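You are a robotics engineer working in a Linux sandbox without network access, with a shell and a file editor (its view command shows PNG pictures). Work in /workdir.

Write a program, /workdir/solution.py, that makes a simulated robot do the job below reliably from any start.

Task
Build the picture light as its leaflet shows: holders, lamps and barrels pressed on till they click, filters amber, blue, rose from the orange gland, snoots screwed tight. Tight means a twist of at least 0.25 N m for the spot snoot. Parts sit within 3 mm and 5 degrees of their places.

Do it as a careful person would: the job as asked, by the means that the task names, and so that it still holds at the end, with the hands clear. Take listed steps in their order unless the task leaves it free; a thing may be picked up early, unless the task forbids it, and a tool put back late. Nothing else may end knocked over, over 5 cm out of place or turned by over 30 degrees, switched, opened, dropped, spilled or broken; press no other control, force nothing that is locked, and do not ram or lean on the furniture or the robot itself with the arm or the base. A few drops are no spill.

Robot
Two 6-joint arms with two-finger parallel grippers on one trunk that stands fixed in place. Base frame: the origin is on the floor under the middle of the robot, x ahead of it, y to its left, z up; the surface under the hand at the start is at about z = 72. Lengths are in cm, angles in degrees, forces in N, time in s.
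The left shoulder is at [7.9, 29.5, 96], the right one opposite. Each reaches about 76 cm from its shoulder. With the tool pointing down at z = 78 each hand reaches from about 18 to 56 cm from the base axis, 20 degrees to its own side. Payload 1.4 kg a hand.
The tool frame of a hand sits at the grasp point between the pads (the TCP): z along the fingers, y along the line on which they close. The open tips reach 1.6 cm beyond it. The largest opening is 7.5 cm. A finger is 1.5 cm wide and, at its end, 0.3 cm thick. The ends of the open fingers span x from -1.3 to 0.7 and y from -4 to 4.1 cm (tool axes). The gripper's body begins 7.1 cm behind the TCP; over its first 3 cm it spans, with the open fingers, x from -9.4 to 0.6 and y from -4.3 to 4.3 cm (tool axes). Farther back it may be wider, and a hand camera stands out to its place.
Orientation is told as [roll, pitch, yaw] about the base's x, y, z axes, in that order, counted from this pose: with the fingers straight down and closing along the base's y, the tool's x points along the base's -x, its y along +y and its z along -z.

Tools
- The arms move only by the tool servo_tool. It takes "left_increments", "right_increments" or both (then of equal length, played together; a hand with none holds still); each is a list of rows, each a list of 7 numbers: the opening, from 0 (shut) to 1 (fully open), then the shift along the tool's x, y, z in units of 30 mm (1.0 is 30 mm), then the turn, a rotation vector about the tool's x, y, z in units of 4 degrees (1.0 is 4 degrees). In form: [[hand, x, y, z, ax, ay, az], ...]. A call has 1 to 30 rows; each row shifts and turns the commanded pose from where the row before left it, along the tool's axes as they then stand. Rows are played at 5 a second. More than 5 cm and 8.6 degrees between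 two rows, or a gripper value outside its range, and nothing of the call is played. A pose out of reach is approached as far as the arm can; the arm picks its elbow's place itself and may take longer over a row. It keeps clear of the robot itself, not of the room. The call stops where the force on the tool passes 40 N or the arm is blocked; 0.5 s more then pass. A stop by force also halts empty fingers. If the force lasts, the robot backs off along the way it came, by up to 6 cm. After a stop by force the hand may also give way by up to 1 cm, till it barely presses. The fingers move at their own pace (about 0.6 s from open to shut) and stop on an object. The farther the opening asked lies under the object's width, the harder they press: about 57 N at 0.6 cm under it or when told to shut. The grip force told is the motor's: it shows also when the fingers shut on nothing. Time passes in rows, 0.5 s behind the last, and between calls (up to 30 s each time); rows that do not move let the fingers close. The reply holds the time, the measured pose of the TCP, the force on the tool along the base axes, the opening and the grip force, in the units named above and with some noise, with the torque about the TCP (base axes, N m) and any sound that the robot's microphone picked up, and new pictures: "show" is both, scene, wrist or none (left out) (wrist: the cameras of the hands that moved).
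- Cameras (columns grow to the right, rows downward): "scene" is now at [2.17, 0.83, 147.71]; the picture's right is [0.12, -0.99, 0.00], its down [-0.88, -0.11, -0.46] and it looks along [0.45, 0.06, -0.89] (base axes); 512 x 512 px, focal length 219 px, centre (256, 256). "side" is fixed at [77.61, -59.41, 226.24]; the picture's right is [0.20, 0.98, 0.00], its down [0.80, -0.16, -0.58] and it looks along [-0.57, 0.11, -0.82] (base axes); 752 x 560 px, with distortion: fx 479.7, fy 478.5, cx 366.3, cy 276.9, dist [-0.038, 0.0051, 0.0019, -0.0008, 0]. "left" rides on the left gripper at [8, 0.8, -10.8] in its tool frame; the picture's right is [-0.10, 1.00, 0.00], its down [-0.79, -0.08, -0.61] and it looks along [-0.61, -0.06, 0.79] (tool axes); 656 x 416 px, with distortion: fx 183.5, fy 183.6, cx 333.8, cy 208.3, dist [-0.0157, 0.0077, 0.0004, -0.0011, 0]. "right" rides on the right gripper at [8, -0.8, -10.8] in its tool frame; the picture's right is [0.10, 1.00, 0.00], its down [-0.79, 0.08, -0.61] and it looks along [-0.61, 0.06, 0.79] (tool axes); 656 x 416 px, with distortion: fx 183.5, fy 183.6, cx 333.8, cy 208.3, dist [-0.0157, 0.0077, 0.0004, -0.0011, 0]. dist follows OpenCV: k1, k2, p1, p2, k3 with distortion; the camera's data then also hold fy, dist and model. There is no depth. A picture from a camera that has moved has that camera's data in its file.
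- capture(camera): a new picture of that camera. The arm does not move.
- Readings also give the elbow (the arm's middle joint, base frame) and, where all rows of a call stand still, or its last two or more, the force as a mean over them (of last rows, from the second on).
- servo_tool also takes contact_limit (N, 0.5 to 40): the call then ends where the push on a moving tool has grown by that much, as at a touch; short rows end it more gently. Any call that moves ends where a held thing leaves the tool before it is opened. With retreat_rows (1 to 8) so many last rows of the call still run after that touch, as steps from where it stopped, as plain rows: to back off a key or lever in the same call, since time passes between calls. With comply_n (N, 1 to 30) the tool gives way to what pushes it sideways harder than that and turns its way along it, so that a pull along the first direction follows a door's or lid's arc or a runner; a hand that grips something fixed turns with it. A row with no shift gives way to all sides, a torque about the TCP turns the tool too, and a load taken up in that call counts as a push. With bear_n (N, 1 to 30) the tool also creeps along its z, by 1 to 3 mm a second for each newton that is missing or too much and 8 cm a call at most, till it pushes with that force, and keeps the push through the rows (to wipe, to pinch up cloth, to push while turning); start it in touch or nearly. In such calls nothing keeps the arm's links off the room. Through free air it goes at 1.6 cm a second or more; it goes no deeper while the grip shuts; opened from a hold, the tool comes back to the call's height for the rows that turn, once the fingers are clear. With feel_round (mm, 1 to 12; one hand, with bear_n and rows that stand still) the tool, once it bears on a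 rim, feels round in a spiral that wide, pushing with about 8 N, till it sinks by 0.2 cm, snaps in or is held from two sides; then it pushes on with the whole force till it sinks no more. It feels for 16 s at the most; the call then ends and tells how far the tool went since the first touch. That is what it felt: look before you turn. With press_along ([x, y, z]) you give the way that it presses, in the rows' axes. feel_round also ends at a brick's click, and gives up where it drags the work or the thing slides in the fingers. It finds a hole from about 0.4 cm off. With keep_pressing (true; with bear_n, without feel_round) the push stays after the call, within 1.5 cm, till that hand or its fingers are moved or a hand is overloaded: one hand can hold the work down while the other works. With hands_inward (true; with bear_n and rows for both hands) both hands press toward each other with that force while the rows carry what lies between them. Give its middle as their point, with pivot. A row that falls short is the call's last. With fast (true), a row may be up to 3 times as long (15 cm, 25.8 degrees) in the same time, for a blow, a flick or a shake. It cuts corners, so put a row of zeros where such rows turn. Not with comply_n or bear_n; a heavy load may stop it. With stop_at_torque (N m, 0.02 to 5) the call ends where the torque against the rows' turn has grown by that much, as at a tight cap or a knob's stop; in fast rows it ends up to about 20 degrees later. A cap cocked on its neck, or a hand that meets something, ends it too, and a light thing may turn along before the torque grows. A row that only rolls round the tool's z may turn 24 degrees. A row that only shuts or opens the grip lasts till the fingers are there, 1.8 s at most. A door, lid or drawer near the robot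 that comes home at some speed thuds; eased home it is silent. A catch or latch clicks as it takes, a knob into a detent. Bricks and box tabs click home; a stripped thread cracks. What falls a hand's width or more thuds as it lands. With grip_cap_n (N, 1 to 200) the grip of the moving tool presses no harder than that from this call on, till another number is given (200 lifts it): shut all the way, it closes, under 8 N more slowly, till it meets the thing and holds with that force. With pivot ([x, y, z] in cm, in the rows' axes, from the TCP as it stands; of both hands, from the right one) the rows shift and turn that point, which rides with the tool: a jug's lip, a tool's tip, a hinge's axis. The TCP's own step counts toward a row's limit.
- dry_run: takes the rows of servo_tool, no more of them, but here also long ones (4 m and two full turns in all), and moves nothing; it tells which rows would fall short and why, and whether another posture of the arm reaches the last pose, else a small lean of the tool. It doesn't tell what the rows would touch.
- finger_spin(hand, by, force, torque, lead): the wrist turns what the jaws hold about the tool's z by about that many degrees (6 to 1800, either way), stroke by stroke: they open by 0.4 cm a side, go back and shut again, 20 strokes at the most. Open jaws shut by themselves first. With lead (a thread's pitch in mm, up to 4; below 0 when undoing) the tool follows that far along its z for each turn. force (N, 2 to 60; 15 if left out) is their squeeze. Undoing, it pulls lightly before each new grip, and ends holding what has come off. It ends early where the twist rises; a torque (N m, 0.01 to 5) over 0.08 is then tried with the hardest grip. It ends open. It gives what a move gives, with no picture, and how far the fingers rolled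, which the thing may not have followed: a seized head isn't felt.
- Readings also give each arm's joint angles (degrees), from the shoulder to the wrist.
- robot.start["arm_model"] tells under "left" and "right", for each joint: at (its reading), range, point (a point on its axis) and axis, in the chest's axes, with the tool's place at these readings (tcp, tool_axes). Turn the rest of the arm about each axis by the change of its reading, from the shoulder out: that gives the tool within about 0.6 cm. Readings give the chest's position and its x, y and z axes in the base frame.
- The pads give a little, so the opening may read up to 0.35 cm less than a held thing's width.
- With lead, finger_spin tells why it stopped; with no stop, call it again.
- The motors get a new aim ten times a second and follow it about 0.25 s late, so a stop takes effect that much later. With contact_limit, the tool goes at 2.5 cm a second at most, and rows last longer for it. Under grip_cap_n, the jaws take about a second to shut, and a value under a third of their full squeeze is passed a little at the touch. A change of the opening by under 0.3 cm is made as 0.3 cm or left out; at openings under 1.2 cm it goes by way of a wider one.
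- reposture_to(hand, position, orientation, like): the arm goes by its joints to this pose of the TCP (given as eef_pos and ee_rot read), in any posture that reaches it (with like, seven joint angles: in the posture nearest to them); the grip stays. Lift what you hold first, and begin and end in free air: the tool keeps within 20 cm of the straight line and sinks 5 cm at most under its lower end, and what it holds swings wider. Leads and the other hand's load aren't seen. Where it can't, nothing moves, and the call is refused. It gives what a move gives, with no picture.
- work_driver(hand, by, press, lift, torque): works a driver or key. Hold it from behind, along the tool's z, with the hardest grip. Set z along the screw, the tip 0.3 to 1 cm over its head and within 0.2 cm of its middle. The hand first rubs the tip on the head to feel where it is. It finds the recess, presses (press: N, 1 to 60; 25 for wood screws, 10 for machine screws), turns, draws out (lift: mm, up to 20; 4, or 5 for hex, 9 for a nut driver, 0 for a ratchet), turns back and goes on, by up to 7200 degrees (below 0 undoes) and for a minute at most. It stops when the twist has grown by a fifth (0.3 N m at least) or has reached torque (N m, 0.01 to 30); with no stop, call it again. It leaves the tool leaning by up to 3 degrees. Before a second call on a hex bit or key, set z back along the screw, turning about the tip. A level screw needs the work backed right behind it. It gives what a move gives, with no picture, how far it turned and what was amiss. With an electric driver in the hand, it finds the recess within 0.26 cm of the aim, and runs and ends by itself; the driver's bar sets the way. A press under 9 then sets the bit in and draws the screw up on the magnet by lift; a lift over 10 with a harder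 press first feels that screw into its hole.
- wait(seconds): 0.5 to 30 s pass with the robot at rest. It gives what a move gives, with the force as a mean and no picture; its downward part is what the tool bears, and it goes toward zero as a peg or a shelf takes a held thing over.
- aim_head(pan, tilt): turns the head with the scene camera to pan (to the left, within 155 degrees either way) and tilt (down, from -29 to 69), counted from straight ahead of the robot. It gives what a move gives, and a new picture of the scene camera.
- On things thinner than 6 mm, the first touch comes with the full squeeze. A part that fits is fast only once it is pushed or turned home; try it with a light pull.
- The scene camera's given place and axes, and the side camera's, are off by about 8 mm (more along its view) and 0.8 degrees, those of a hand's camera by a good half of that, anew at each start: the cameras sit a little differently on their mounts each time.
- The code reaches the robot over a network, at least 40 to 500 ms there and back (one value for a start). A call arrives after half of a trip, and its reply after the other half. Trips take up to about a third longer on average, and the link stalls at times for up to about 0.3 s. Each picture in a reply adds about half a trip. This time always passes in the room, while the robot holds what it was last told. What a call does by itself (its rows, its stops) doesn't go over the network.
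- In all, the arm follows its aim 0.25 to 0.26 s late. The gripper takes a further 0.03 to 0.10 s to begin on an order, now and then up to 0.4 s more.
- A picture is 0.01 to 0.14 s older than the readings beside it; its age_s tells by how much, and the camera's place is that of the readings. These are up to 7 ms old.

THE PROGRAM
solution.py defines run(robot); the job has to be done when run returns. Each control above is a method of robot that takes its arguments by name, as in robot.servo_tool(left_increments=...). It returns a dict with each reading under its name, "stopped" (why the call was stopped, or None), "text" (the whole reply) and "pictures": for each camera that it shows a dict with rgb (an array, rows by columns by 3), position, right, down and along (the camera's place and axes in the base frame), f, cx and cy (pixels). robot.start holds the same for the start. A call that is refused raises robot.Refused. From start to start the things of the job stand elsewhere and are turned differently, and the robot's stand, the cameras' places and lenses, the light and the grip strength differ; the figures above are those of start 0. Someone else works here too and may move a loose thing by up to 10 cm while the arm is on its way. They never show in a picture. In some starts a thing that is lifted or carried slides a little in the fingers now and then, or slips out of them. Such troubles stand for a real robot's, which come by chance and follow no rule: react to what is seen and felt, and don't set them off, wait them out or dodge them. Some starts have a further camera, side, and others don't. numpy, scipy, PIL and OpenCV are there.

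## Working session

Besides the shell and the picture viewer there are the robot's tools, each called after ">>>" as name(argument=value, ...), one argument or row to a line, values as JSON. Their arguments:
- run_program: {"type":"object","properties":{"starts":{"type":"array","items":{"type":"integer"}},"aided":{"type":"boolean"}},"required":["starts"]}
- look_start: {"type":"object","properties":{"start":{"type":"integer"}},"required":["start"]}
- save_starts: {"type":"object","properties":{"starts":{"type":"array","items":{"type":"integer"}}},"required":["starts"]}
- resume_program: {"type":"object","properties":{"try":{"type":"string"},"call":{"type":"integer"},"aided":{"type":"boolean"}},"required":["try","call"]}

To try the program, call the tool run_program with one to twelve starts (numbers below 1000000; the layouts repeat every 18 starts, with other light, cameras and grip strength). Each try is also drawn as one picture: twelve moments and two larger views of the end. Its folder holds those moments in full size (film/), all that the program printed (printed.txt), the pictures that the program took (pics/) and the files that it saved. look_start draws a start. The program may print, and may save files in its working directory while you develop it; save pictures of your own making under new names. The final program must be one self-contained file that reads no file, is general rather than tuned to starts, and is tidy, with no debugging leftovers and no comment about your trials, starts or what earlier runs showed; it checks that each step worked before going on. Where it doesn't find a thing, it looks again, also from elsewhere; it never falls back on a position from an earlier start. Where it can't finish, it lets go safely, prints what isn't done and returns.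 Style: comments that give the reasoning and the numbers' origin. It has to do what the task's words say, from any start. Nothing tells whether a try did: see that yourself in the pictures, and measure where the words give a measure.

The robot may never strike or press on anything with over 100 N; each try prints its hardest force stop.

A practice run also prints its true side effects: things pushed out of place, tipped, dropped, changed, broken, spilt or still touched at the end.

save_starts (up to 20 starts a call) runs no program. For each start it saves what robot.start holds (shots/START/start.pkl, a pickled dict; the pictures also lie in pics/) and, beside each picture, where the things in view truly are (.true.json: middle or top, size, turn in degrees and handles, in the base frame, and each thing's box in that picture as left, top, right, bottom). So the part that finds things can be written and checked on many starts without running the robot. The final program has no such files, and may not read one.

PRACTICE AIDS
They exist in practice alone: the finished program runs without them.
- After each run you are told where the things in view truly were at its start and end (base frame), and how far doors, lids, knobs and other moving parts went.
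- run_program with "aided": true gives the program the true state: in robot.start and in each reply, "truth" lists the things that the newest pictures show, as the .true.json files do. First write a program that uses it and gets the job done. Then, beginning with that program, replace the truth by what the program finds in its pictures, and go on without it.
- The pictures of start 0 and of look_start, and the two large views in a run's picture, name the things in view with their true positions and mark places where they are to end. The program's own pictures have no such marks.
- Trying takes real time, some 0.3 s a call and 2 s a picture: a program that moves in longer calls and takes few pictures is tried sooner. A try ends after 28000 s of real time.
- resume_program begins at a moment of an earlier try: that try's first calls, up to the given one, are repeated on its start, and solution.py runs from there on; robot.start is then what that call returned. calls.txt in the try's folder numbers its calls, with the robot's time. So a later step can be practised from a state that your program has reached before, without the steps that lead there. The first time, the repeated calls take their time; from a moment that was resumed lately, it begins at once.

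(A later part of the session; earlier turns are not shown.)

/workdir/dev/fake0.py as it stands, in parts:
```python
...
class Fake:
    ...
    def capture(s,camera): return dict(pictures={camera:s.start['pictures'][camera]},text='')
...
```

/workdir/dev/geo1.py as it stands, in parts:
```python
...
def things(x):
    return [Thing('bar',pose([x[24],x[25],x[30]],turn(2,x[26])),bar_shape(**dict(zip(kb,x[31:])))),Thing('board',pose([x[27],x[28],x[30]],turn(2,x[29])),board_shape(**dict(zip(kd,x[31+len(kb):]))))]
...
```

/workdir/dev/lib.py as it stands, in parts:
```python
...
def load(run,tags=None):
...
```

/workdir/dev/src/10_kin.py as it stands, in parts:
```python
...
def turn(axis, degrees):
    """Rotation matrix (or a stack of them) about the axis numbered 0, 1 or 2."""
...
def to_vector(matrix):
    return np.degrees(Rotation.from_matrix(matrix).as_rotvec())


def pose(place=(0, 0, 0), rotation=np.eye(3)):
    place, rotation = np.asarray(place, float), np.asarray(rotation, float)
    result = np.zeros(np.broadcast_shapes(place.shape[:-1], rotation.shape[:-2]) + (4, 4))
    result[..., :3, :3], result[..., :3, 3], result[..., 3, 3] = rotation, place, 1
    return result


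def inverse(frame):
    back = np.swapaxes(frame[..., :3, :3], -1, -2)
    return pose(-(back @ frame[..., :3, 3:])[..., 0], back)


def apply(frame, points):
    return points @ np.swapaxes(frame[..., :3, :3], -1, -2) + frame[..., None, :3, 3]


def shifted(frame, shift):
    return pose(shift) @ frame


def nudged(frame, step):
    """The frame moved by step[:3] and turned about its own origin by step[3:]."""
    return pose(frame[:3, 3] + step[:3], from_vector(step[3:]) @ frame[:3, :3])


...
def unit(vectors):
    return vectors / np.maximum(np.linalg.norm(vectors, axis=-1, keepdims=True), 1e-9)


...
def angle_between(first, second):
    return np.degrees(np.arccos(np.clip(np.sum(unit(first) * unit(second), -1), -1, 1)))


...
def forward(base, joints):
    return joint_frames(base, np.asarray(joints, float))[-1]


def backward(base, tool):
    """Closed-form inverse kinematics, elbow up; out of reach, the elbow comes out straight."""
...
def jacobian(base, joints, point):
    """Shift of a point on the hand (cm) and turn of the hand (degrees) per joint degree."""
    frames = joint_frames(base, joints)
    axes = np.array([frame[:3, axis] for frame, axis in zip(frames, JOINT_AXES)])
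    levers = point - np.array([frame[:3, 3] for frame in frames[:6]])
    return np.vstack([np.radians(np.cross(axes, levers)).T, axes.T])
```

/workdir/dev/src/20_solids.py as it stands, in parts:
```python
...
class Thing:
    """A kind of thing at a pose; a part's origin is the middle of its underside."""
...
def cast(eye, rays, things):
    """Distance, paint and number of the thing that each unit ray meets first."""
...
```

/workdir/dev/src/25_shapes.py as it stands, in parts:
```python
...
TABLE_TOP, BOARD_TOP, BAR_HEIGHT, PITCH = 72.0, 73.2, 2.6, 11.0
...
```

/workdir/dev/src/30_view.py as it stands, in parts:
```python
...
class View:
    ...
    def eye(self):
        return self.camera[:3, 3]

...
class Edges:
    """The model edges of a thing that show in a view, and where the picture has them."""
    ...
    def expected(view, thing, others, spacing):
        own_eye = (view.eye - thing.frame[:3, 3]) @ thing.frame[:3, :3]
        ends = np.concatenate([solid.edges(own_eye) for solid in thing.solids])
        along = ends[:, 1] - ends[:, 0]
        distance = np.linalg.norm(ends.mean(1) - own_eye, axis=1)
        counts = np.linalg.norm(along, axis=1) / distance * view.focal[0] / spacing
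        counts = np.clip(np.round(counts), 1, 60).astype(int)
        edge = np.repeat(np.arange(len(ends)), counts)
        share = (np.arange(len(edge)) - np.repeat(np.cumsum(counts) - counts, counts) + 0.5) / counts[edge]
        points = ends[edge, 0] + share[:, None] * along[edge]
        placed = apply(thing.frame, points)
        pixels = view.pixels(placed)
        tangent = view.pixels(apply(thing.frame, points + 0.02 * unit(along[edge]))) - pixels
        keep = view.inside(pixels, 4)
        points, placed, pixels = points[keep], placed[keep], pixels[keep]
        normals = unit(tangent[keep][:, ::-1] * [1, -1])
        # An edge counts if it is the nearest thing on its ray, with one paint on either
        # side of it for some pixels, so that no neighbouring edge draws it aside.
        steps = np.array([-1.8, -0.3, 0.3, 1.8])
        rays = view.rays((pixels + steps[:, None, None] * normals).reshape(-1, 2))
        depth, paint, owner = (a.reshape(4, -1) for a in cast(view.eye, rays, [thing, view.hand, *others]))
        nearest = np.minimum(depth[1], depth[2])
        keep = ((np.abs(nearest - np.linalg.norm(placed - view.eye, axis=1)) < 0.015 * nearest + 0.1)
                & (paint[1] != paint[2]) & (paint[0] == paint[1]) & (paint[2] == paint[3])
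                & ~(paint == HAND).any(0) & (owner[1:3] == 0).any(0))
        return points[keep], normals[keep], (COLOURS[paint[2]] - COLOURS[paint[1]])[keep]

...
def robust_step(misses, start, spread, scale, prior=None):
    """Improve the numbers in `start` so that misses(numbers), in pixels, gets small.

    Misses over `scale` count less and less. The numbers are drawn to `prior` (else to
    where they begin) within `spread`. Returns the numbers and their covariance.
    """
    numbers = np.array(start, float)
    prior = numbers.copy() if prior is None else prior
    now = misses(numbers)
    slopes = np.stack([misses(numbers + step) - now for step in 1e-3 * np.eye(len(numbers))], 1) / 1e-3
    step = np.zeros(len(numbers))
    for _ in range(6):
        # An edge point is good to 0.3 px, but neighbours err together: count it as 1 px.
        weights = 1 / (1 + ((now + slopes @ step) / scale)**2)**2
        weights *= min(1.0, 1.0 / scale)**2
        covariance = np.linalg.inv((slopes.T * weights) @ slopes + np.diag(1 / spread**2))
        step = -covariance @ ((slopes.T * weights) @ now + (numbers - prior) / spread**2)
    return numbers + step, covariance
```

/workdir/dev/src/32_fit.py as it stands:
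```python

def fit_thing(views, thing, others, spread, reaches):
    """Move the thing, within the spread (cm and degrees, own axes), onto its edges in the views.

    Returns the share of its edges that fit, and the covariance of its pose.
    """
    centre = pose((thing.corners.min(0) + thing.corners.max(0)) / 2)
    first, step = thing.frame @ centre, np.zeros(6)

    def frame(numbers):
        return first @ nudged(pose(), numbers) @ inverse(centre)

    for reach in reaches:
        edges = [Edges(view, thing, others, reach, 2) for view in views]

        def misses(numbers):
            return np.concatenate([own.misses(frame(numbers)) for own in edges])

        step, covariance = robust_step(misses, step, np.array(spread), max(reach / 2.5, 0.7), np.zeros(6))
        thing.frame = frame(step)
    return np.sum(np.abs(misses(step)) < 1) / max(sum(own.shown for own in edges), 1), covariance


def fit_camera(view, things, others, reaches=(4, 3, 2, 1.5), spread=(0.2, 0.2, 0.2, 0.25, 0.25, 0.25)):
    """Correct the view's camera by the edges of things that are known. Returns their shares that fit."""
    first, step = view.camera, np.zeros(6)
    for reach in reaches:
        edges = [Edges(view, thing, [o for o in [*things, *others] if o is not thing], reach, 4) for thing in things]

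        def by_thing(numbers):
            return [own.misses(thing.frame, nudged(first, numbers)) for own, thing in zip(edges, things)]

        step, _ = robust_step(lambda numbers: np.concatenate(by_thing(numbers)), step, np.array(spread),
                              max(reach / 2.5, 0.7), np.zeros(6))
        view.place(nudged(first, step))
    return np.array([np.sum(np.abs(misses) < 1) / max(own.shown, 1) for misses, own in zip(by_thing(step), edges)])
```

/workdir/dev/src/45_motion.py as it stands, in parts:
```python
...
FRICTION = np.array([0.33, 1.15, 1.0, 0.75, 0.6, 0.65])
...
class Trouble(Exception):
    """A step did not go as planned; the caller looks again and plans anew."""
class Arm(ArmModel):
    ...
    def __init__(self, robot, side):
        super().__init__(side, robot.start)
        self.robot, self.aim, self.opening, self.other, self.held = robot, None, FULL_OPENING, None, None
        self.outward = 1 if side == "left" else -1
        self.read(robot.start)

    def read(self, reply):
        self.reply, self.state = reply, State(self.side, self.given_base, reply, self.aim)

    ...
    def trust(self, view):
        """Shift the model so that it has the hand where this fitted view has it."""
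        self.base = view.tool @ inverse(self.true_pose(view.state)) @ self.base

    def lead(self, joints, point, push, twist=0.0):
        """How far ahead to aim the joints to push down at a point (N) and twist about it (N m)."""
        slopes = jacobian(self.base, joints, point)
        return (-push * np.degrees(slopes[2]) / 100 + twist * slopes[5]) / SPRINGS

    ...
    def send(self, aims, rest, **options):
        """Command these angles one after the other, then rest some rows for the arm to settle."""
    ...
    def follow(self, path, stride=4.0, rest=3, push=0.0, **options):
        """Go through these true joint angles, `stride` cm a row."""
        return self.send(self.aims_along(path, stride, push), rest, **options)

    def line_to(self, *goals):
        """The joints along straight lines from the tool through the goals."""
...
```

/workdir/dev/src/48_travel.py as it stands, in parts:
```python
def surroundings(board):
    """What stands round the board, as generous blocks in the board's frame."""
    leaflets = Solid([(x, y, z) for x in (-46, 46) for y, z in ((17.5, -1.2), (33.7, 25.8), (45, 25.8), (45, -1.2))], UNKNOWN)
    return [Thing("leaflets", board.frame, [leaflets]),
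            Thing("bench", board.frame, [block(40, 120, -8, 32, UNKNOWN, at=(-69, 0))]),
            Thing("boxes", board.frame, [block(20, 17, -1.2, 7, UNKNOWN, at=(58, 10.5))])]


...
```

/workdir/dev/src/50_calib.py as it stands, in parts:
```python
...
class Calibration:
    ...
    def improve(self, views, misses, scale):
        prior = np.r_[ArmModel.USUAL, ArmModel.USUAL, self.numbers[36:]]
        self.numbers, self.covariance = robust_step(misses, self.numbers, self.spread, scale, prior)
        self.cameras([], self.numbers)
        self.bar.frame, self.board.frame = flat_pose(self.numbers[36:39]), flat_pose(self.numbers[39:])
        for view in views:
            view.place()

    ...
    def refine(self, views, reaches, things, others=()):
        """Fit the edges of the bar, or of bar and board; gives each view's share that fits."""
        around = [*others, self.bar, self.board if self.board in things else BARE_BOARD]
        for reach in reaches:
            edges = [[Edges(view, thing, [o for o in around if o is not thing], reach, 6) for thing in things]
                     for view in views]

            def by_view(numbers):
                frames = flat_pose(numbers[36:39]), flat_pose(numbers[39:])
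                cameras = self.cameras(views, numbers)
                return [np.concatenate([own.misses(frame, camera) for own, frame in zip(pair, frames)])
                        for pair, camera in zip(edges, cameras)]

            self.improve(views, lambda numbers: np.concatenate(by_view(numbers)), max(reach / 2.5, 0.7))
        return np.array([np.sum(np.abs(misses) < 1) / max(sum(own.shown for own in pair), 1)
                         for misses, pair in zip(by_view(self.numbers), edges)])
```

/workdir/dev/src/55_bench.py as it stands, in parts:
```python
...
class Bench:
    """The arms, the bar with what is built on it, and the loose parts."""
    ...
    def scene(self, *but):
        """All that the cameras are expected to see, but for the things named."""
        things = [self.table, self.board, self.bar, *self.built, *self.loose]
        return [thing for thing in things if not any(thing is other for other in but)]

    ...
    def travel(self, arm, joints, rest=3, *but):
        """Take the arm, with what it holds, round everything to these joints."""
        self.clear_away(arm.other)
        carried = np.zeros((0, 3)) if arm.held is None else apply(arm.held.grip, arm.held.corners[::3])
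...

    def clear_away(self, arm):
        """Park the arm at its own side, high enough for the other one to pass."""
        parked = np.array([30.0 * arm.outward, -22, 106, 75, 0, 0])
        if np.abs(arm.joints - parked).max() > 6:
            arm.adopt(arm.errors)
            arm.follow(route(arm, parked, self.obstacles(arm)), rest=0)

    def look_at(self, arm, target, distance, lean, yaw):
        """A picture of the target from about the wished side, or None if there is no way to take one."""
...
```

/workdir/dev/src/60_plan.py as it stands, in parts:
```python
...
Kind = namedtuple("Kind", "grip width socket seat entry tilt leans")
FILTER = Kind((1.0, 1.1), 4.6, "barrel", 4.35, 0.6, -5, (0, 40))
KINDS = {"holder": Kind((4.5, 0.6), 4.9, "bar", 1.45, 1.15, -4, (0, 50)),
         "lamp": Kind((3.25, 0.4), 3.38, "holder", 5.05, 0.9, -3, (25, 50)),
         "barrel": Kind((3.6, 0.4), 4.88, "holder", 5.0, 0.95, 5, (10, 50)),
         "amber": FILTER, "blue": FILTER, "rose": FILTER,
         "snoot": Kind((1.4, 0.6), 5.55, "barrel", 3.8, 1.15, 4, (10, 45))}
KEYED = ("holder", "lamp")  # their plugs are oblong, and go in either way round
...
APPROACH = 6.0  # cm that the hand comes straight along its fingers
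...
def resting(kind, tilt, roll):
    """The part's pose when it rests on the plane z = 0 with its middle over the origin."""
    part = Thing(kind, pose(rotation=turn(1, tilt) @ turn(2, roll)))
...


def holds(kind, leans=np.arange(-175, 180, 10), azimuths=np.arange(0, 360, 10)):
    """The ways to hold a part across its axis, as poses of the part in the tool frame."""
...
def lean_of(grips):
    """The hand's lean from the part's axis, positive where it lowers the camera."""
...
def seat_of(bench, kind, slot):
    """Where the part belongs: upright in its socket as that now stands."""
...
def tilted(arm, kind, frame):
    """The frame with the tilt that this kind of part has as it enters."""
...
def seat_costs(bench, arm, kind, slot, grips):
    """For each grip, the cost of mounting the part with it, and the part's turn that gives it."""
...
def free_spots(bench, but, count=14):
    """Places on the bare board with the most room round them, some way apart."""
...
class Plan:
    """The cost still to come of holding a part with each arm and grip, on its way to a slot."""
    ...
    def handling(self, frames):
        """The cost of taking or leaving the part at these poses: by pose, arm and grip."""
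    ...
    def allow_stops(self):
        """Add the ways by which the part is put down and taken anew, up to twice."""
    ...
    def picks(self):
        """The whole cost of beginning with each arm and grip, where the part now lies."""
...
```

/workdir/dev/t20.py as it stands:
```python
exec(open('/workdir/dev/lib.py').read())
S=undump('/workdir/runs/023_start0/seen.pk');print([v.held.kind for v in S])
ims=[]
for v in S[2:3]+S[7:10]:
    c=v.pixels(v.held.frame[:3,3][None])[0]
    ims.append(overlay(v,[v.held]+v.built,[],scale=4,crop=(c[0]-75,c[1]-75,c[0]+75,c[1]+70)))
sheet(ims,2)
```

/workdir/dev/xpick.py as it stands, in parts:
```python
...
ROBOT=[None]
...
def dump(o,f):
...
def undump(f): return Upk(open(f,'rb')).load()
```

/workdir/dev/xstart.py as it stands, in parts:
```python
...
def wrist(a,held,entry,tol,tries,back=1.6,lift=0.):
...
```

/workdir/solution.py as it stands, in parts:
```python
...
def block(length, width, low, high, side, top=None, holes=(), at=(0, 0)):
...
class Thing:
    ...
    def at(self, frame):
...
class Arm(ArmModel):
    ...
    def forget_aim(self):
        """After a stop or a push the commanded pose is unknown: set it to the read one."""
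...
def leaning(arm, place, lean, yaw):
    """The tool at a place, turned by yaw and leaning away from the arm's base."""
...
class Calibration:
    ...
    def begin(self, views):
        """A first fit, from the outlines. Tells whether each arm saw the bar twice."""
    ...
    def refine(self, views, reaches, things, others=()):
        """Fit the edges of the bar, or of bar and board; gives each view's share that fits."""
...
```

```bash
cd /workdir; ls runs; ls runs/011_start27; cat dev/main_survey.py | head -30
```

```text
002_start3
003_start0
005_start0
006_start0
007_start0
008_start0
010_start18
010_start19
010_start20
010_start21
010_start22
010_start23
010_start24
010_start25
010_start26
011_start27
011_start28
011_start29
011_start30
011_start31
011_start32
011_start33
011_start34
011_start35
012_start0
013_start0
014_start0
015_start0
016_start0
017_start0
018_start0
019_start0
020_start0
021_start0
022_start0
023_start0
024_start0
cal.pkl
cal2.pkl
calls.txt
film
film.png
free.pkl
log.pkl
out.txt
pics
printed.txt
solution.py
def reach(a,place,yaw,lean=0):
    for l in range(lean,70,2):
        T=leaning(a,np.array(place,float),l,yaw);q=backward(a.base,T)
        if joint_room(q)>4 and q[2]>50: return q
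def main(robot,L,R):
    bar=[t for t in robot.start['truth'] if t['name']=='ceiling bar'][0];bx,by=bar['centre'][:2];print(bar)
    for a in (L,R): a.forget_aim()
    print(robot.dry_run(left_increments=[[1,1,0,0,0,0,0]])['text'])
    park=lambda a:backward(a.base,leaning(a,np.array([24,48*a.outward,96]),0,0))
    R.follow([park(R)])
    for a in (L,R):
        TAG[0]='cal'
        for (x,y,z,lean,yaw) in [(28,34,90,0,10),(40,28,93,15,-55),(33,16,90,-5,-80),(30,8,93,5,-15),(43,4,90,30,25)]:
            a.follow([backward(a.base,leaning(a,np.array([x,y*a.outward,z]),lean,yaw*a.outward))],look=True)
        TAG[0]='survey'
        for (dx,y,yaw,lean) in [(-8,2,0,0),(8,4,0,0),(8,20,0,0),(-8,18,0,0),(-8,34,0,0),(8,35,0,0),(6,48,10,0),(-8,48,10,0)]:
            q=reach(a,[bx+dx,by+y*a.outward-4,89],yaw*a.outward,lean)
            if q is None: print('no reach',dx,y);continue
            a.follow([q],look=True)
        TAG[0]=None
        a.follow([park(a)])
```

```bash
cd /workdir; cat > dev/off.py <<'E'
"""offline bench from truth"""
exec(open('/workdir/dev/lib.py').read())
ALL=pickle.load(open('/workdir/dev/alltruth.pkl','rb'))
NAMES={'lamp holder':'holder','spot lamp':'lamp','spot barrel':'barrel','spot snoot':'snoot','rose filter':'rose','blue filter':'blue','amber filter':'amber'}
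BOARDS=pickle.load(open('/workdir/dev/boards.pkl','rb')) if os.path.exists('/workdir/dev/boards.pkl') else {}
class Dummy:
    def __init__(s,n): s.start=pickle.load(open(f'/workdir/shots/{n}/start.pkl','rb'))
def offline(n,seed=0):
    rng=np.random.default_rng(seed);B=Bench(Dummy(n));T=ALL[n%18]
    b=[t for t in T if t['name']=='ceiling bar'][0]
    B.bar.frame=pose([*b['centre'][:2],BOARD_TOP],turn(2,b['yaw']))@pose([.9,0,0])
    if b['yaw']>0: B.bar.frame=B.bar.frame@pose(rotation=turn(2,180))
    B.board.frame=B.bar.frame@pose([0,-2.06,0])
    B.around=surroundings(B.board)
    for t in T:
        if t['name'] in NAMES:
            k=NAMES[t['name']];tilt=t.get('tilt') or 0
            R=turn(2,t['yaw']) if tilt<5 else turn(2,rng.uniform(0,360))@turn(1,tilt)@turn(2,90 if 60<tilt<75 else 0)
            p=Thing(k,pose(rotation=R));p.frame=shifted(p.frame,np.array(t['centre'])-p.middle);B.loose.append(p)
    return B
E
cat > dev/t21.py <<'E'
exec(open('/workdir/dev/off.py').read())
import itertools
for n in map(int,sys.argv[1:]):
    B=offline(n);print('layout',n)
    for kinds in (['holder']*3,['lamp']*3,['barrel']*3,['amber','blue','rose'],['snoot']*3):
        parts=[p for p in B.loose if p.kind in kinds];G=holds(kinds[0]);t0=time.time()
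        P={(i,s):Plan(B,p,s,G) for i,p in enumerate(parts) for s in range(3)}
        C=np.array([[P[i,s].picks().min() for s in range(3)] for i in range(3)]);t1=time.time()
        perms=[tuple(kinds.index(p.kind) for p in parts)] if kinds[0]=='amber' else list(itertools.permutations(range(3)))
        perm=min(perms,key=lambda q:sum(min(C[i,s],12) for i,s in enumerate(q)));txt=''
        for i in np.argsort([C[i,s] for i,s in enumerate(perm)]):
            s=perm[i];pl=Plan(B,parts[i],s,G);c=pl.picks()
            if c.min()>5: pl.allow_stops();c=pl.picks()
            a,g=np.unravel_index(c.argmin(),c.shape);txt+=' | s%d %s c%.1f>%.1f lean%d%s'%(s,'LR'[a],C[i,s],c.min(),lean_of(G[g]),' via tilt %d'%angle_between(pl.stops[pl.via[a,g]][:3,2],Z) if pl.via[a,g]>=0 else '')
            B.loose.remove(parts[i]);parts[i].frame=seat_of(B,parts[i].kind,s);B.stations[s][parts[i].kind]=parts[i]
        print('  %-6s n%d %.0fs %.0fs'%(kinds[0],len(G),t1-t0,time.time()-t1),txt)
E
python3 dev/t21.py 0 9
```

```text
layout 0
  holder n992 2s 41s  | s1 R c0.2>0.2 lean5 | s2 R c2.7>2.7 lean5 | s0 L cinf>inf lean-175
  lamp   n1296 1s 3s  | s0 L c0.6>0.6 lean25 | s2 R c0.9>0.9 lean25 | s1 L c5.7>inf lean-175
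  barrel n1296 1s 6s  | s1 R c0.2>0.2 lean14 | s2 R c0.2>0.2 lean14 | s0 R cinf>4.7 lean-35 via tilt 0
  amber  n1296 1s 11s  | s2 R c0.7>0.7 lean14 | s0 R cinf>7.4 lean-25 via tilt 0 | s1 R cinf>4.3 lean-14 via tilt 0
  snoot  n1296 2s 5s  | s0 L c0.6>0.6 lean14 | s1 L c0.6>0.6 lean14 | s2 L cinf>4.3 lean-14 via tilt 0
layout 9
  holder n992 1s 22s  | s2 R c0.6>0.6 lean14 | s1 R c1.2>1.2 lean25 | s0 R cinf>15.8 lean145 via tilt 92
  lamp   n1296 1s 0s  | s1 L c1.3>1.3 lean25 | s2 R c2.6>2.1 lean35 | s0 L c2.9>2.9 lean35
  barrel n1296 1s 4s  | s0 L c0.5>0.5 lean25 | s2 R c0.5>0.5 lean25 | s1 L cinf>inf lean-175
  amber  n1296 1s 0s  | s2 R c0.9>0.9 lean25 | s0 L c0.9>0.9 lean25 | s1 R c2.6>2.6 lean35
  snoot  n1296 1s 6s  | s0 L c0.9>0.9 lean25 | s1 L c1.9>2.0 lean35 | s2 L cinf>5.8 lean35 via tilt 0
```

```bash
cd /workdir; cat > dev/t22.py <<'E'
exec(open('/workdir/dev/off.py').read())
B=offline(0);p=[p for p in B.loose if p.kind=='holder' and p.frame[2,2]<.9][0];G=holds('holder');print(p.frame)
pl=Plan(B,p,0,G);h=pl.handling(p.frame[None])[0];L=lean_of(G)
print('pick',[(a,int(L[g]),round(h[a,g],1)) for a,g in zip(*np.where(np.isfinite(h)))])
print('mount',np.isfinite(pl.mounting).sum(1),pl.mounting.min(1))
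t=time.time();S=free_spots(B,[p]);print(np.array(S)[:,:2].T,time.time()-t)
H=pl.handling(shifted(pose(rotation=turn(2,np.arange(0,360,20)))@resting('holder',68,90),S[0]));print(np.isfinite(H).sum(2).T)
print(resting('holder',68,90),resting('holder',92,0))
E
python3 dev/t22.py
```

```text
[[  0.76   0.24  -0.6   42.6 ]
 [ -0.65   0.28  -0.7  -35.91]
 [ -0.     0.93   0.37  72.79]
 [  0.     0.     0.     1.  ]]
pick []
mount [158  76] [0.05 0.25]
[[ 24.78  27.25  26.67  26.46  42.23  42.8   41.72  42.51  28.3   27.86  28.07  27.7   43.01]
 [  9.22  39.27 -13.25  -1.25  41.03   8.04 -15.98  24.54 -20.72   4.78  -7.22  13.78  -3.96]] 0.002163410186767578
[[ 4  6  8 10  7  5  3  2  1  1  1  4  6  6  7  6  4  4]
 [ 3  2  2  4  6  6  4  5  4  1  1  2  3  5  7  6  9  8]]
[[ 0.   -0.37  0.93 -2.76]
 [ 1.    0.    0.    0.  ]
 [-0.    0.93  0.37  0.83]
 [ 0.    0.    0.    1.  ]] [[-0.03  0.    1.   -2.97]
 [ 0.    1.    0.    0.  ]
 [-1.    0.   -0.03  2.69]
 [ 0.    0.    0.    1.  ]]
```

```bash
cd /workdir/dev/src; python3 - <<'E'
import re
s=open('32_fit.py').read()
a=s.index('def fit_thing(');b=s.index('def fit_camera')
s=s[:a]+'''def fit_things(views, things, others, spread, reaches, pivot=None):
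    """Move the things together onto their edges in the views. Returns the share of edges that fit.

    They shift and turn within the spread (cm and degrees) along the axes of the pivot, which
    unless it is given lies at the first thing's middle and has the base's axes.
    """
    pivot = pose(things[0].middle) if pivot is None else pivot
    places, step = [inverse(pivot) @ thing.frame for thing in things], np.zeros(6)
    for reach in reaches:
        edges = [(Edges(view, thing, [*things, *others], reach, 2), place)
                 for view in views for thing, place in zip(things, places)]

        def misses(numbers):
            moved = pivot @ nudged(pose(), numbers)
            return np.concatenate([own.misses(moved @ place) for own, place in edges])

        step = robust_step(misses, step, np.array(spread), max(reach / 2.5, 0.7), np.zeros(6))
        for thing, place in zip(things, places):
            thing.frame = pivot @ nudged(pose(), step) @ place
    return np.sum(np.abs(misses(step)) < 1) / max(sum(own.shown for own, _ in edges), 1)


'''+s[b:]
s=s.replace("Edges(view, thing, [o for o in [*things, *others] if o is not thing], reach, 4)","Edges(view, thing, [*things, *others], reach, 4)")
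s=s.replace("step, _ = robust_step(lambda numbers: np.concatenate(by_thing(numbers)), step, np.array(spread),\n                              max","step = robust_step(lambda numbers: np.concatenate(by_thing(numbers)), step, np.array(spread),\n                           max")
open('32_fit.py','w').write(s)
s=open('30_view.py').read()
s=s.replace("depth, paint, owner = (a.reshape(4, -1) for a in cast(view.eye, rays, [thing, view.hand, *others]))","things = [thing, view.hand, *(other for other in others if other is not thing)]\n        depth, paint, owner = (a.reshape(4, -1) for a in cast(view.eye, rays, things))")
s=s.replace("where they begin) within `spread`. Returns the numbers and their covariance.","where they begin) within `spread`.")
s=s.replace("""        covariance = np.linalg.inv((slopes.T * weights) @ slopes + np.diag(1 / spread**2))
        step = -covariance @ ((slopes.T * weights) @ now + (numbers - prior) / spread**2)
    return numbers + step, covariance""","""        step = -np.linalg.solve((slopes.T * weights) @ slopes + np.diag(1 / spread**2),
                                (slopes.T * weights) @ now + (numbers - prior) / spread**2)
    return numbers + step""")
open('30_view.py','w').write(s)
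s=open('50_calib.py').read()
s=s.replace("self.numbers, self.covariance = robust_step","self.numbers = robust_step")
s=s.replace("""[[Edges(view, thing, [o for o in around if o is not thing], reach, 6) for thing in things]
                     for view in views]""","[[Edges(view, thing, around, reach, 6) for thing in things] for view in views]")
open('50_calib.py','w').write(s)
s=open('60_plan.py').read()
s=s.replace('FILTER = Kind((1.0, 1.1), 4.6, "barrel", 4.35, 0.6, -5, (0, 40))','FILTER = Kind((1.2, 1.1), 4.6, "barrel", 4.35, 0.6, -4, (0, 35))')
open('60_plan.py','w').write(s)
E
cat > 70_handling.py <<'E'

# ---------------------------------------------------------------------------
# Taking a part and putting it down
# ---------------------------------------------------------------------------

LYING = (0.6, 0.6, 0.05, 0.3, 0.3, 8)  # how far a resting part may be off where it was seen


def stand_up(bench):
    """Set all that is built upright on the bar."""
    for slot, station in enumerate(bench.stations):
        for kind, part in station.items():
            part.frame = seat_of(bench, kind, slot)


def see_held(bench, view):
    """Measure how the held part sits in the fingers, where it may have slid or swung."""
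    held = view.arm.held
    spread = (0.25, 0.25, 0.25, 2, 2, 4 if held.kind in KEYED else 0.01)
    slides = [(0, 0, 0)] + [(x, z, 0) for x in (-0.5, 0, 0.5) for z in (0, 0.5, 1)] + [(0, 0.3, a) for a in (-20, -10, 10, 20)]
    fits = []
    for x, z, swing in slides:
        held.frame = view.tool @ pose([x, 0, z], turn(1, swing)) @ held.grip
        pivot = held.frame @ pose(KINDS[held.kind].grip[0] * Z)
        share = fit_things([view], [held], bench.scene(), spread, (5, 4, 3, 2, 1.5), pivot)
        fits.append((share, inverse(view.tool) @ held.frame))
        if fits[0][0] > 0.55:
            break
    share, held.grip = max(fits, key=lambda fit: fit[0])
    held.frame = view.tool @ held.grip
    note("held", held.kind, round(share, 2), len(fits), "lean", lean_of(held.grip).round(1))
    if share < 0.3:
        raise Trouble(f"the {held.kind} does not show in the fingers")


def look_round(bench, arm):
    """A picture from where the arm is, by which its model and its hold are set right."""
    view = arm.view()
    if arm.held:
        see_held(bench, view)
    fit_camera(view, [bench.bar, bench.board], [*bench.scene(), *filter(None, [arm.held])])
    arm.trust(view)
    return view


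def reach_for(arm, tool):
    """Bring the open hand along its fingers to the tool pose, again if it stops off it."""
    aim = tool
    for _ in range(3):
        arm.follow(arm.line_to(aim @ pose([0, 0, -2]), aim), 1.0, contact_limit=20)
        miss = arm.tool[:3, 3] - tool[:3, 3]
        note("reach", miss)
        if abs(miss[2]) < 0.2 and np.linalg.norm(miss) < 0.4:
            return
        aim = shifted(aim, -0.7 * np.clip(miss, -0.4, 0.4))
    if np.linalg.norm(miss) > 0.6:
        raise Trouble("the hand is held up on its way")


def take(bench, arm, part, grip):
    """Grasp the part, from the pose before it, and lift it."""
    reach_for(arm, part.frame @ inverse(grip))
    arm.grip(0)
    note("width", arm.state.width)
    if abs(arm.state.width - KINDS[part.kind].width) > 0.45:
        raise Trouble(f"the fingers did not close on the {part.kind} as planned")
    # The fingers draw the part to their middle and square it to their faces.
    grip = inverse(arm.tool) @ part.frame
    centre = grip @ pose(KINDS[part.kind].grip[0] * Z)
    squared = nudged(centre, np.r_[0, -centre[1, 3], 0, np.degrees(np.cross(centre[:3, 2], unit(centre[:3, 2] * [1, 0, 1])))])
    part.grip, arm.held = squared @ inverse(centre) @ grip, part
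    bench.loose.remove(part)
    arm.follow(arm.line_to(shifted(arm.tool, [0, 0, 4])), 1.5)
    look_round(bench, arm)


def let_go(arm):
    """Open the fingers a little and draw them back."""
    width, arm.held = arm.state.width, None
    arm.grip(width + 1.4)
    arm.follow(arm.line_to(arm.tool @ pose([0, 0, -APPROACH])), 1.5)


def put_down(bench, arm, frame):
    part = arm.held
    bench.travel(arm, backward(arm.base, shifted(frame, [0, 0, 4]) @ inverse(part.grip)))
    look_round(bench, arm)
    tool = frame @ inverse(part.grip)
    arm.follow(arm.line_to(shifted(tool, [0, 0, 1]), shifted(tool, [0, 0, -0.25])), 0.7, contact_limit=20)
    miss = arm.tool[:3, 3] - tool[:3, 3]
    note("put down", miss)
    if miss[2] > 0.6:
        raise Trouble(f"something lies under the {part.kind}")
    part.frame = shifted(frame, miss * [1, 1, 0])
    bench.loose.append(part)
    let_go(arm)
E
cat > 75_mount.py <<'E'

# ---------------------------------------------------------------------------
# Mounting a part
# ---------------------------------------------------------------------------

class Mounting:
    """Brings the part that an arm holds into its socket and fixes it there.

    The fits leave about half a millimetre, but a joint that starts to slide jumps by half a
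    degree, which is 4 mm for the shoulder. So the large joints only bring the part near. The
    wrist, backed off and returned, sets it over the socket; the shoulder alone then lowers it.
    """

    def __init__(self, bench, arm, slot, spin):
        self.bench, self.arm, self.slot, self.spin = bench, arm, slot, spin
        self.kind, self.stack = arm.held.kind, list(bench.stations[slot].values())
        self.offset = np.zeros(6)

    @property
    def seat(self):
        return seat_of(self.bench, self.kind, self.slot) @ pose(rotation=turn(2, self.spin))

    @property
    def entry(self):
        return nudged(tilted(self.arm, self.kind, shifted(self.seat, KINDS[self.kind].entry * Z)), self.offset)

    @property
    def part(self):
        return self.arm.tool @ self.arm.held.grip

    @property
    def depth(self):
        return self.entry[2, 3] - self.part[2, 3]

    def joints_for(self, frame):
        return backward(self.arm.base, frame @ inverse(self.arm.held.grip))

    def sight(self):
        """Measure the part, the hand and the socket in one picture."""
        bench, held, view = self.bench, self.arm.held, self.arm.view()
        stand_up(bench)
        see_held(bench, view)
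        share = fit_camera(view, [bench.bar], [*bench.scene(), held])[0]
        held.frame = view.tool @ held.grip
        self.arm.trust(view)
        if self.stack:
            # A holder has some degrees of play in its slot, and all on it sways with it.
            q = fit_things([view], self.stack, [*bench.scene(), held], (0.12, 0.12, 0.04, 1.5, 1.5, 1.5),
                       (6, 4, 3, 2, 1.5), self.stack[0].frame @ pose(0.6 * Z))
            note("stack", round(q, 2), to_vector(self.stack[0].frame[:3, :3] @ seat_of(bench, "holder", self.slot)[:3, :3].T), self.stack[0].frame[:3, 3] - seat_of(bench, "holder", self.slot)[:3, 3])
        note("bar", round(share, 2))
        if share < 0.3:
            raise Trouble("the bar is not where it was")
        self.sightline = unit((self.seat[:3, 3] - view.eye)[:2])

    def lowering(self, height=0.0):
        """The joints' turns that bring the part to this height over its entry, by shoulder and wrist.

        Also gives where it would land by the shoulder alone (x, y, z and turn, from the entry),
        and the slopes of these four by the joints.
        """
        part, entry = self.part, shifted(self.entry, height * Z)
        slopes = jacobian(self.arm.base, self.arm.joints, part[:3, 3])[[0, 1, 2, 5]]
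        wanted = np.r_[entry[:3, 3] - part[:3, 3], to_vector(entry[:3, :3] @ part[:3, :3].T)[2] * (self.kind in KEYED)]
        free = [1, 3, 4, 5] if self.kind in KEYED else [1, 3, 4]
        turns = np.zeros(6)
        turns[free] = np.linalg.solve(slopes[:len(free), free], wanted[:len(free)])
        return turns, slopes[:, 1] * wanted[2] / slopes[2, 1] - wanted, slopes

    def set_wrist(self, height=0.0, tolerance=0.07):
        arm = self.arm
        for _ in range(4):
            turns, landing, slopes = self.lowering(height)
            if np.hypot(*landing[:2]) < tolerance and abs(landing[3]) < 0.8:
                return
            sideways = np.linalg.norm(slopes[:2] - np.outer(slopes[:2, 1], slopes[2] / slopes[2, 1]), axis=0)
            needed = np.r_[0, 0, 0, (np.abs(turns) * sideways > 0.6 * tolerance)[3:5], abs(landing[3]) > 0.7]
            way = needed * np.where(slopes[2] > 0, -1, 1)  # backing off then lifts the part
            goal = arm.state.joints + needed * turns
            arm.send([goal - 1.6 * way, goal - 1.6 * way, goal + way * arm.lags], 2)
            arm.lags += 0.3 * needed * (np.clip(way * arm.state.lag, 0.4, 1.1) - arm.lags)

    def swing(self, height):
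        """Bring the part to this height over its entry by the shoulder alone."""
        turns, _, _ = self.lowering(height)
        _, _, slopes = self.lowering(height)
        change = np.eye(6)[1] * (self.depth + height) / slopes[2, 1]
        change += FRICTION * np.sign(change)
        self.arm.send([self.arm.state.joints + share * change for share in (0.5, 0.7, 0.85, 1)], 2)

    def hover(self, height):
        """Come down to this height over the entry, on the arc that the shoulder will follow."""
        joints = self.joints_for(self.entry)
        joints[1] += height / jacobian(self.arm.base, joints, self.entry[:3, 3])[2, 1]
        above = backward(self.arm.base, shifted(forward(self.arm.base, joints), 1.5 * Z))
        self.arm.follow([above, joints], 1.0, rest=2)

    def enter(self):
        """Try the part on its socket till it sinks in, each time where that is now likeliest."""
        # The top of what already stands in the socket: a lamp in the barrel's way, a filter in the snoot's.
        proud = max([apply(part.frame, part.corners)[:, 2].max() for part in self.stack] + [0]) - self.entry[2, 3]
        self.bench.travel(self.arm, self.joints_for(shifted(self.entry, (max(proud, 0) + 3) * Z)))
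        self.sight()
        if proud > 2:
            self.arm.follow([self.joints_for(shifted(self.entry, (proud + 0.8) * Z))], 1.0, rest=2)
            self.set_wrist(-self.depth, 0.15)
        height = 0.7 + (proud if 0 < proud < 2 else 0)
        self.hover(height)
        self.set_wrist(tolerance=0.12)
        self.sight()
        # One picture tells least of the distance along the line of sight.
        grid = np.stack(np.meshgrid(*[np.arange(-0.5, 0.51, 0.02)] * 2), -1)
        belief = (1 + (grid @ self.sightline / 0.2)**2 + (grid @ self.sightline[::-1] * 0 + grid @ (self.sightline[::-1] * [1, -1]) / 0.13)**2)**-2.0
        for attempt in range(30):
            self.offset[:2] = grid.reshape(-1, 2)[cv2.GaussianBlur(belief, (0, 0), 3).argmax()]
            self.offset[5] = (self.kind in KEYED) * min(attempt / 2, 5) * np.sin(2.4 * attempt)
            self.set_wrist()
            landing = self.offset[:2] + self.lowering()[1][:2]
            self.swing(-0.75)
            note("peck", attempt, "aim", 10 * self.offset[:2], "landing", 10 * landing, "depth", round(10 * self.depth, 1), "Fz", self.arm.state.force[2])
            if self.depth > 0.27:
                return
            belief *= 1 - 0.8 * np.exp(-0.5 * np.sum((grid - landing)**2, -1) / 0.06**2)
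            self.swing(height + 0.2)
            if attempt % 4 == 3:
                self.sight()
        raise Trouble(f"the {self.kind} does not find its socket")

    def straighten(self):
        """Tip the part upright about its lower end, which a light push keeps in the socket."""
        for _ in range(2):
            part = self.part
            tilt = np.degrees(np.cross(part[:3, 2], Z))
            if np.linalg.norm(tilt) > 1:
                path = [self.joints_for(nudged(part, np.r_[0, 0, 0, share * tilt])) for share in np.linspace(0.2, 1, 5)]
                self.arm.follow(path, 1.0, push=6)
                note("straight", np.degrees(np.cross(self.part[:3, 2], Z)), self.part[:3, 3] - self.seat[:3, 3], self.arm.state.force)

    def press(self):
        """Push straight down, harder and harder, till the part clicks."""
        arm = self.arm
        anchor, per_newton = arm.state.joints, arm.lead(arm.joints, self.part[:3, 3], 1.0)
        force, clicked = 6, False
        for goal in (14, 22, 28, 33, 37):
            reply = arm.send(anchor + np.outer(np.linspace(force, goal, 4)[1:], per_newton), 2)
            force, clicked = goal, "snap" in reply["text"]
            note("press", goal, self.part[:3, 3] - self.seat[:3, 3], arm.state.force, clicked)
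            if clicked:
                break
        arm.send(anchor + np.outer(np.linspace(force, 2, 5)[1:], per_newton), 2)
        note("unloaded", self.part[:3, 3] - self.seat[:3, 3], arm.state.force)
        return clicked
E
python3 - <<'E'
s=open('/workdir/dev/src/45_motion.py').read()
s=s.replace('''        self.outward = 1 if side == "left" else -1
''','''        self.outward = 1 if side == "left" else -1
        self.lags = FRICTION.copy()  # the wrist's, which vary, are learnt in use
''')
open('/workdir/dev/src/45_motion.py','w').write(s)
s=open('/workdir/dev/src/75_mount.py').read()
s=s.replace("(grid @ self.sightline[::-1] * 0 + grid @ (self.sightline[::-1] * [1, -1]) / 0.13)","(grid @ (self.sightline[::-1] * [1, -1]) / 0.13)")
s=s.replace('''        turns, _, _ = self.lowering(height)
        _, _, slopes = self.lowering(height)
        change = np.eye(6)[1] * (self.depth + height) / slopes[2, 1]
''','''        change = np.eye(6)[1] * (self.depth + height) / self.lowering()[2][2, 1]
''')
open('/workdir/dev/src/75_mount.py','w').write(s)
E
```

```text
(no output)
```

```bash
cd /workdir/dev; mkdir -p old; mv xstart.py xbase.py base0.py base1.py base2.py t[0-9].py t1[0-9].py t20.py old/; sed -i 's/parked = np.array(\[30.0 \* arm.outward/parked = np.array([25.0 * arm.outward/' src/55_bench.py
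cat > src/80_survey.py <<'E'

# ---------------------------------------------------------------------------
# The first look at the bench
# ---------------------------------------------------------------------------

# Place, lean and yaw of the left hand (mirrored for the right). Together they show all
# that lies in reach, and they bend each joint differently, which tells the offsets apart.
FIRST_LOOKS = [(30, 30, 92, 0, 10), (40, 28, 93, 15, -55), (33, 16, 90, -5, -80), (30, 8, 93, 5, -15), (41, 4, 91, 25, 25)]


def calibrate(bench):
    """Find the bar and the board, and the arms' errors. Returns the pictures taken."""
    for arm in bench.arms:
        arm.forget_aim()
    # Till more is known, keep 10 cm over the table and off whatever stands to the far left.
    bench.around = [Thing("unseen", pose(), [block(200, 200, 60, 82, UNKNOWN), block(200, 40, 60, 102, UNKNOWN, at=(0, 66))])]
    views = []
    for further in (0, 6, -4):
        for arm in bench.arms:
            for x, y, z, lean, yaw in FIRST_LOOKS:
                tool = leaning(arm, np.array([x + further, y * arm.outward, z]), lean + 2 * further, yaw * arm.outward)
                try:
                    bench.travel(arm, backward(arm.base, tool))
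                    views.append(arm.view())
                except Trouble:
                    continue
        if bench.calibration.begin(views):
            return views
    raise Trouble("the bar was not found")


def survey(bench, views):
    """Look down on the whole board and its ends, and improve the calibration by it."""
    bench.around = [*surroundings(bench.board), Thing("unseen", bench.board.frame, [block(130, 40, 0, 8.5, UNKNOWN)])]
    for arm in bench.arms[::-1]:
        for aside, ahead, lean, yaw in ((5, -8, 0, 20), (5, 9, 15, 20), (22, 9, 15, 0), (22, -8, 0, -20), (42, -8, 0, 0), (42, 9, 15, 0)):
            target = apply(bench.board.frame, np.array([[-aside * arm.outward, ahead, 0]]))[0]
            view = bench.look_at(arm, target, 27, lean, yaw * arm.outward)
            if view:
                views.append(view)
                bench.calibration.refine(views, (5, 3, 2), [bench.bar, bench.board])
    bench.calibration.refine(views, (2, 1.5), [bench.bar, bench.board])
    bench.around = surroundings(bench.board)
E
cat > xbase.py <<'E'
LOG=[];BENCH=[None];TAG=[None];CALL0=[0];NOW=[0.]
def note(*a): print('[%d %.0fs]'%(CALL0[0]+len(LOG)-1,NOW[0]),*a,file=OUT[0],flush=True)
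OUT=[sys.stdout]
class Spy:
    def __init__(s,r): s.r=r;s.start=r.start;s.Refused=r.Refused;LOG.append(dict(fn='start',kw={},rep=dict(r.start),aim={},tag=None))
    def __getattr__(s,n):
        if n.startswith('__'): raise AttributeError(n)
        def f(**kw):
            rep=getattr(s.r,n)(**kw);B=BENCH[0];NOW[0]=rep.get('time_s',NOW[0])
            LOG.append(dict(fn=n,kw=kw,rep=dict(rep),aim={a.side:None if a.aim is None else a.aim.copy() for a in B.arms} if B else {},tag=TAG[0]))
            if n=='capture' and B:
                LOG[-1]['state']=dict(base={a.side:a.base.copy() for a in B.arms},errors={a.side:a.errors.copy() for a in B.arms},held={a.side:(a.held.kind,a.held.grip.copy()) for a in B.arms if a.held},
                    things=[(t.kind,t.frame.copy()) for t in B.scene(B.table)],nbuilt=len(B.built))
            for l in rep['text'].split('\n'):
                if n!='dry_run' and l.strip() and not l.startswith(('left','right','chest','head','time_s','picture','taken','stops so far')): note('  |',n,l[:300])
            return rep
        return f
def checkpoint(name,state=None):
    n=CALL0[0]+len(LOG)-1;dump((n,BENCH[0],state),name+'.ck');note('CHECKPOINT',name,'call',n)
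_Bench=Bench.__init__
def _init(s,robot): _Bench(s,robot);BENCH[0]=s
Bench.__init__=_init
_run=globals().get('run')
def run(robot):
    OUT[0]=open('out.txt','w');t0=time.time()
    robot=ROBOT[0]=Spy(robot);state=None
    try:
        if 'main' not in globals(): return _run(robot)
        if RESUME:
            CALL0[0],B,state=undump('/workdir/runs/'+RESUME+'.ck');BENCH[0]=B
            for a in B.arms: a.read(robot.start)
        else: B=Bench(robot)
        main(robot,B,state)
    except Exception:
        import traceback;traceback.print_exc(file=OUT[0])
    finally: note('real',round(time.time()-t0),'cpu',round(time.process_time()));pickle.dump(LOG,open('log.pkl','wb'));OUT[0].flush()
RESUME=None
NAMES={'lamp holder':'holder','spot lamp':'lamp','spot barrel':'barrel','spot snoot':'snoot','rose filter':'rose','blue filter':'blue','amber filter':'amber'}
def truth_parts(B):
    T={}
    for e in LOG:
        for t in e['rep'].get('truth',[]): T[(t['name'],tuple(t['centre']))]=t
    T=list(T.values());b=[t for t in T if t['name']=='ceiling bar'][0];P=[]
    M=B.bar.frame@pose(rotation=turn(2,180*(b['yaw']>0)))@inverse(pose([*b['centre'][:2],BOARD_TOP],turn(2,b['yaw']))@pose([.9,0,0]))
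    for t in T:
        if t['name'] in NAMES:
            p=Thing(NAMES[t['name']],pose(rotation=turn(2,t['yaw'])@turn(0,t['tilt'] or 0)));p.frame=M@shifted(p.frame,np.array(t['centre'])-p.middle);P.append(p)
    return P
def truth_near(rep,at,r=3.5):
    return ' '.join('%s%s y%.0f t%s'%(t['name'][-9:],t['centre'],t['yaw'],t.get('tilt')) for t in rep.get('truth',[]) if 'yaw' in t and (t['name']=='ceiling bar' or np.hypot(*(np.array(t['centre'][:2])-at[:2]))<r))
E
cat > mk.sh <<'E'
#!/bin/bash
(cat /workdir/dev/src/*.py /workdir/dev/xpick.py /workdir/dev/xbase.py; cat) > /workdir/solution.py
python3 -m pyflakes /workdir/solution.py 2>/dev/null | grep -i undefined; python3 -m py_compile /workdir/solution.py
E
sed -i 's/^exec(open(.\/workdir\/dev\/xpick.py.).read())/&\nnote=lambda *a:None/' lib.py
cat > xdo.py <<'E'
def fetch1(B,kind,slot):
    G=holds(kind);best=[]
    for p in B.loose:
        if p.kind==kind and p.frame[2,2]>.99:
            pl=Plan(B,p,slot,G);c=pl.picks();best.append((c.min(),len(best),pl,*np.unravel_index(c.argmin(),c.shape)))
    c,_,pl,k,g=min(best);arm=B.arms[k];p=pl.part;note('FETCH',kind,arm.side,p.frame[:3,3],'cost',round(c,1),'lean',lean_of(G[g]))
    B.travel(arm,backward(arm.base,p.frame@inverse(G[g])@pose([0,0,-APPROACH])))
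    v=look_round(B,arm);f=p.frame.copy();q=fit_things([v],[p],B.scene(),LYING[:5]+(LYING[5] if kind in KEYED else .01,),(8,6,4,3,2,1.5));note('seen',round(q,2),p.frame[:3,3]-f[:3,3],to_vector(p.frame[:3,:3]@f[:3,:3].T))
    take(B,arm,p,G[g]);c,t=seat_costs(B,arm,kind,slot,p.grip[None]);note('seat cost',c,t)
    return Mounting(B,arm,slot,t[0])
def done(B,M):
    p=M.arm.held;p.frame=M.seat;B.stations[M.slot][p.kind]=p;let_go(M.arm);r=M.arm.robot.capture(camera=M.arm.side);note('TRUTH',truth_near(r,p.frame[:3,3]))
E
(cat xdo.py; cat <<'E'
def main(robot,B,S):
    V=calibrate(B);survey(B,V);note(B.calibration.numbers);B.loose=truth_parts(B);checkpoint('cal')
    for kind in ('holder','lamp','barrel'):
        M=fetch1(B,kind,2);M.enter();M.straighten()
        if not M.press(): return
        done(B,M);checkpoint(kind)
    M=fetch1(B,'rose',2);M.enter();M.straighten();done(B,M);checkpoint('rose')
    M=fetch1(B,'snoot',2);M.enter();M.straighten();checkpoint('snoot',M)
E
) | ./mk.sh; cd ..; python3 dev/fake0.py 0 1500
```

```text
time 104.80000000000062 out of range rows 0
Traceback (most recent call last):
  File "solution.py", line 1513, in run
    main(robot,B,state)
    ~~~~^^^^^^^^^^^^^^^
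  File "solution.py", line 1544, in main
    V=calibrate(B);survey(B,V);note(B.calibration.numbers);B.loose=truth_parts(B);checkpoint('cal')
  File "solution.py", line 1450, in calibrate
    raise Trouble("the bar was not found")
Trouble: the bar was not found
[104 105s] real 15 cpu 15
```

>>> run_program(
  starts=[0],
  aided=true,
)

```text
start 0: the program ran to its end; ended at 182 s after 188 calls; force stops 0; side effects: light lamp0 is still touched; picture: runs/025_start0/film.png
truly, at the start (base frame, cm): ceiling bar middle [34.9, 5.8, 74.5], turned -89.0 degrees; amber filter middle [19.8, 2.1, 73.9], turned -14.0 degrees; blue filter middle [21.2, -6.7, 73.9], turned 89.0 degrees; rose filter middle [45.9, 1.7, 73.9], turned -91.0 degrees; lamp holder middle [22.2, -23.4, 76.2], turned -104.0 degrees; spot lamp middle [47.1, 29.6, 75.0], turned 62.0 degrees; spot barrel middle [18.5, -14.5, 75.7], turned 82.0 degrees; spot snoot middle [19.5, 43.2, 75.0], turned 11.0 degrees; lamp holder middle [45.6, -9.6, 76.2], turned -64.0 degrees; spot lamp middle [25.7, 22.6, 75.0], turned 7.0 degrees; spot barrel middle [35.8, -20.1, 75.7], turned 172.0 degrees; spot snoot middle [46.1, 18.2, 75.0], turned 43.0 degrees; lamp holder middle [40.8, -38.0, 73.9], turned 178.0 degrees; spot lamp middle [21.7, 16.5, 75.0], turned 169.0 degrees; spot barrel middle [46.1, -23.7, 75.7], turned -113.0 degrees; spot snoot middle [36.0, 36.7, 75.0], turned 105.0 degrees
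truly, at the end (base frame, cm): ceiling bar middle [34.9, 5.8, 74.5], turned -89.0 degrees; amber filter middle [19.8, 2.1, 73.9], turned -14.0 degrees; blue filter middle [21.2, -6.7, 73.9], turned 89.0 degrees; rose filter middle [45.9, 1.7, 73.9], turned -91.0 degrees; lamp holder middle [22.2, -23.4, 76.2], turned -104.0 degrees; spot lamp middle [47.3, 29.7, 79.2], turned 62.0 degrees; spot barrel middle [18.5, -14.5, 75.7], turned 82.0 degrees; spot snoot middle [19.5, 43.2, 75.0], turned 11.0 degrees; lamp holder middle [35.2, -6.1, 77.6], turned -88.0 degrees; spot lamp middle [25.7, 22.6, 75.0], turned 7.0 degrees; spot barrel middle [35.8, -20.1, 75.7], turned 172.0 degrees; spot snoot middle [46.1, 18.2, 75.0], turned 43.0 degrees; lamp holder middle [40.8, -38.0, 73.9], turned 178.0 degrees; spot lamp middle [21.7, 16.5, 75.0], turned 169.0 degrees; spot barrel middle [46.1, -23.7, 75.7], turned -113.0 degrees; spot snoot middle [36.0, 36.7, 75.0], turned 105.0 degrees
```

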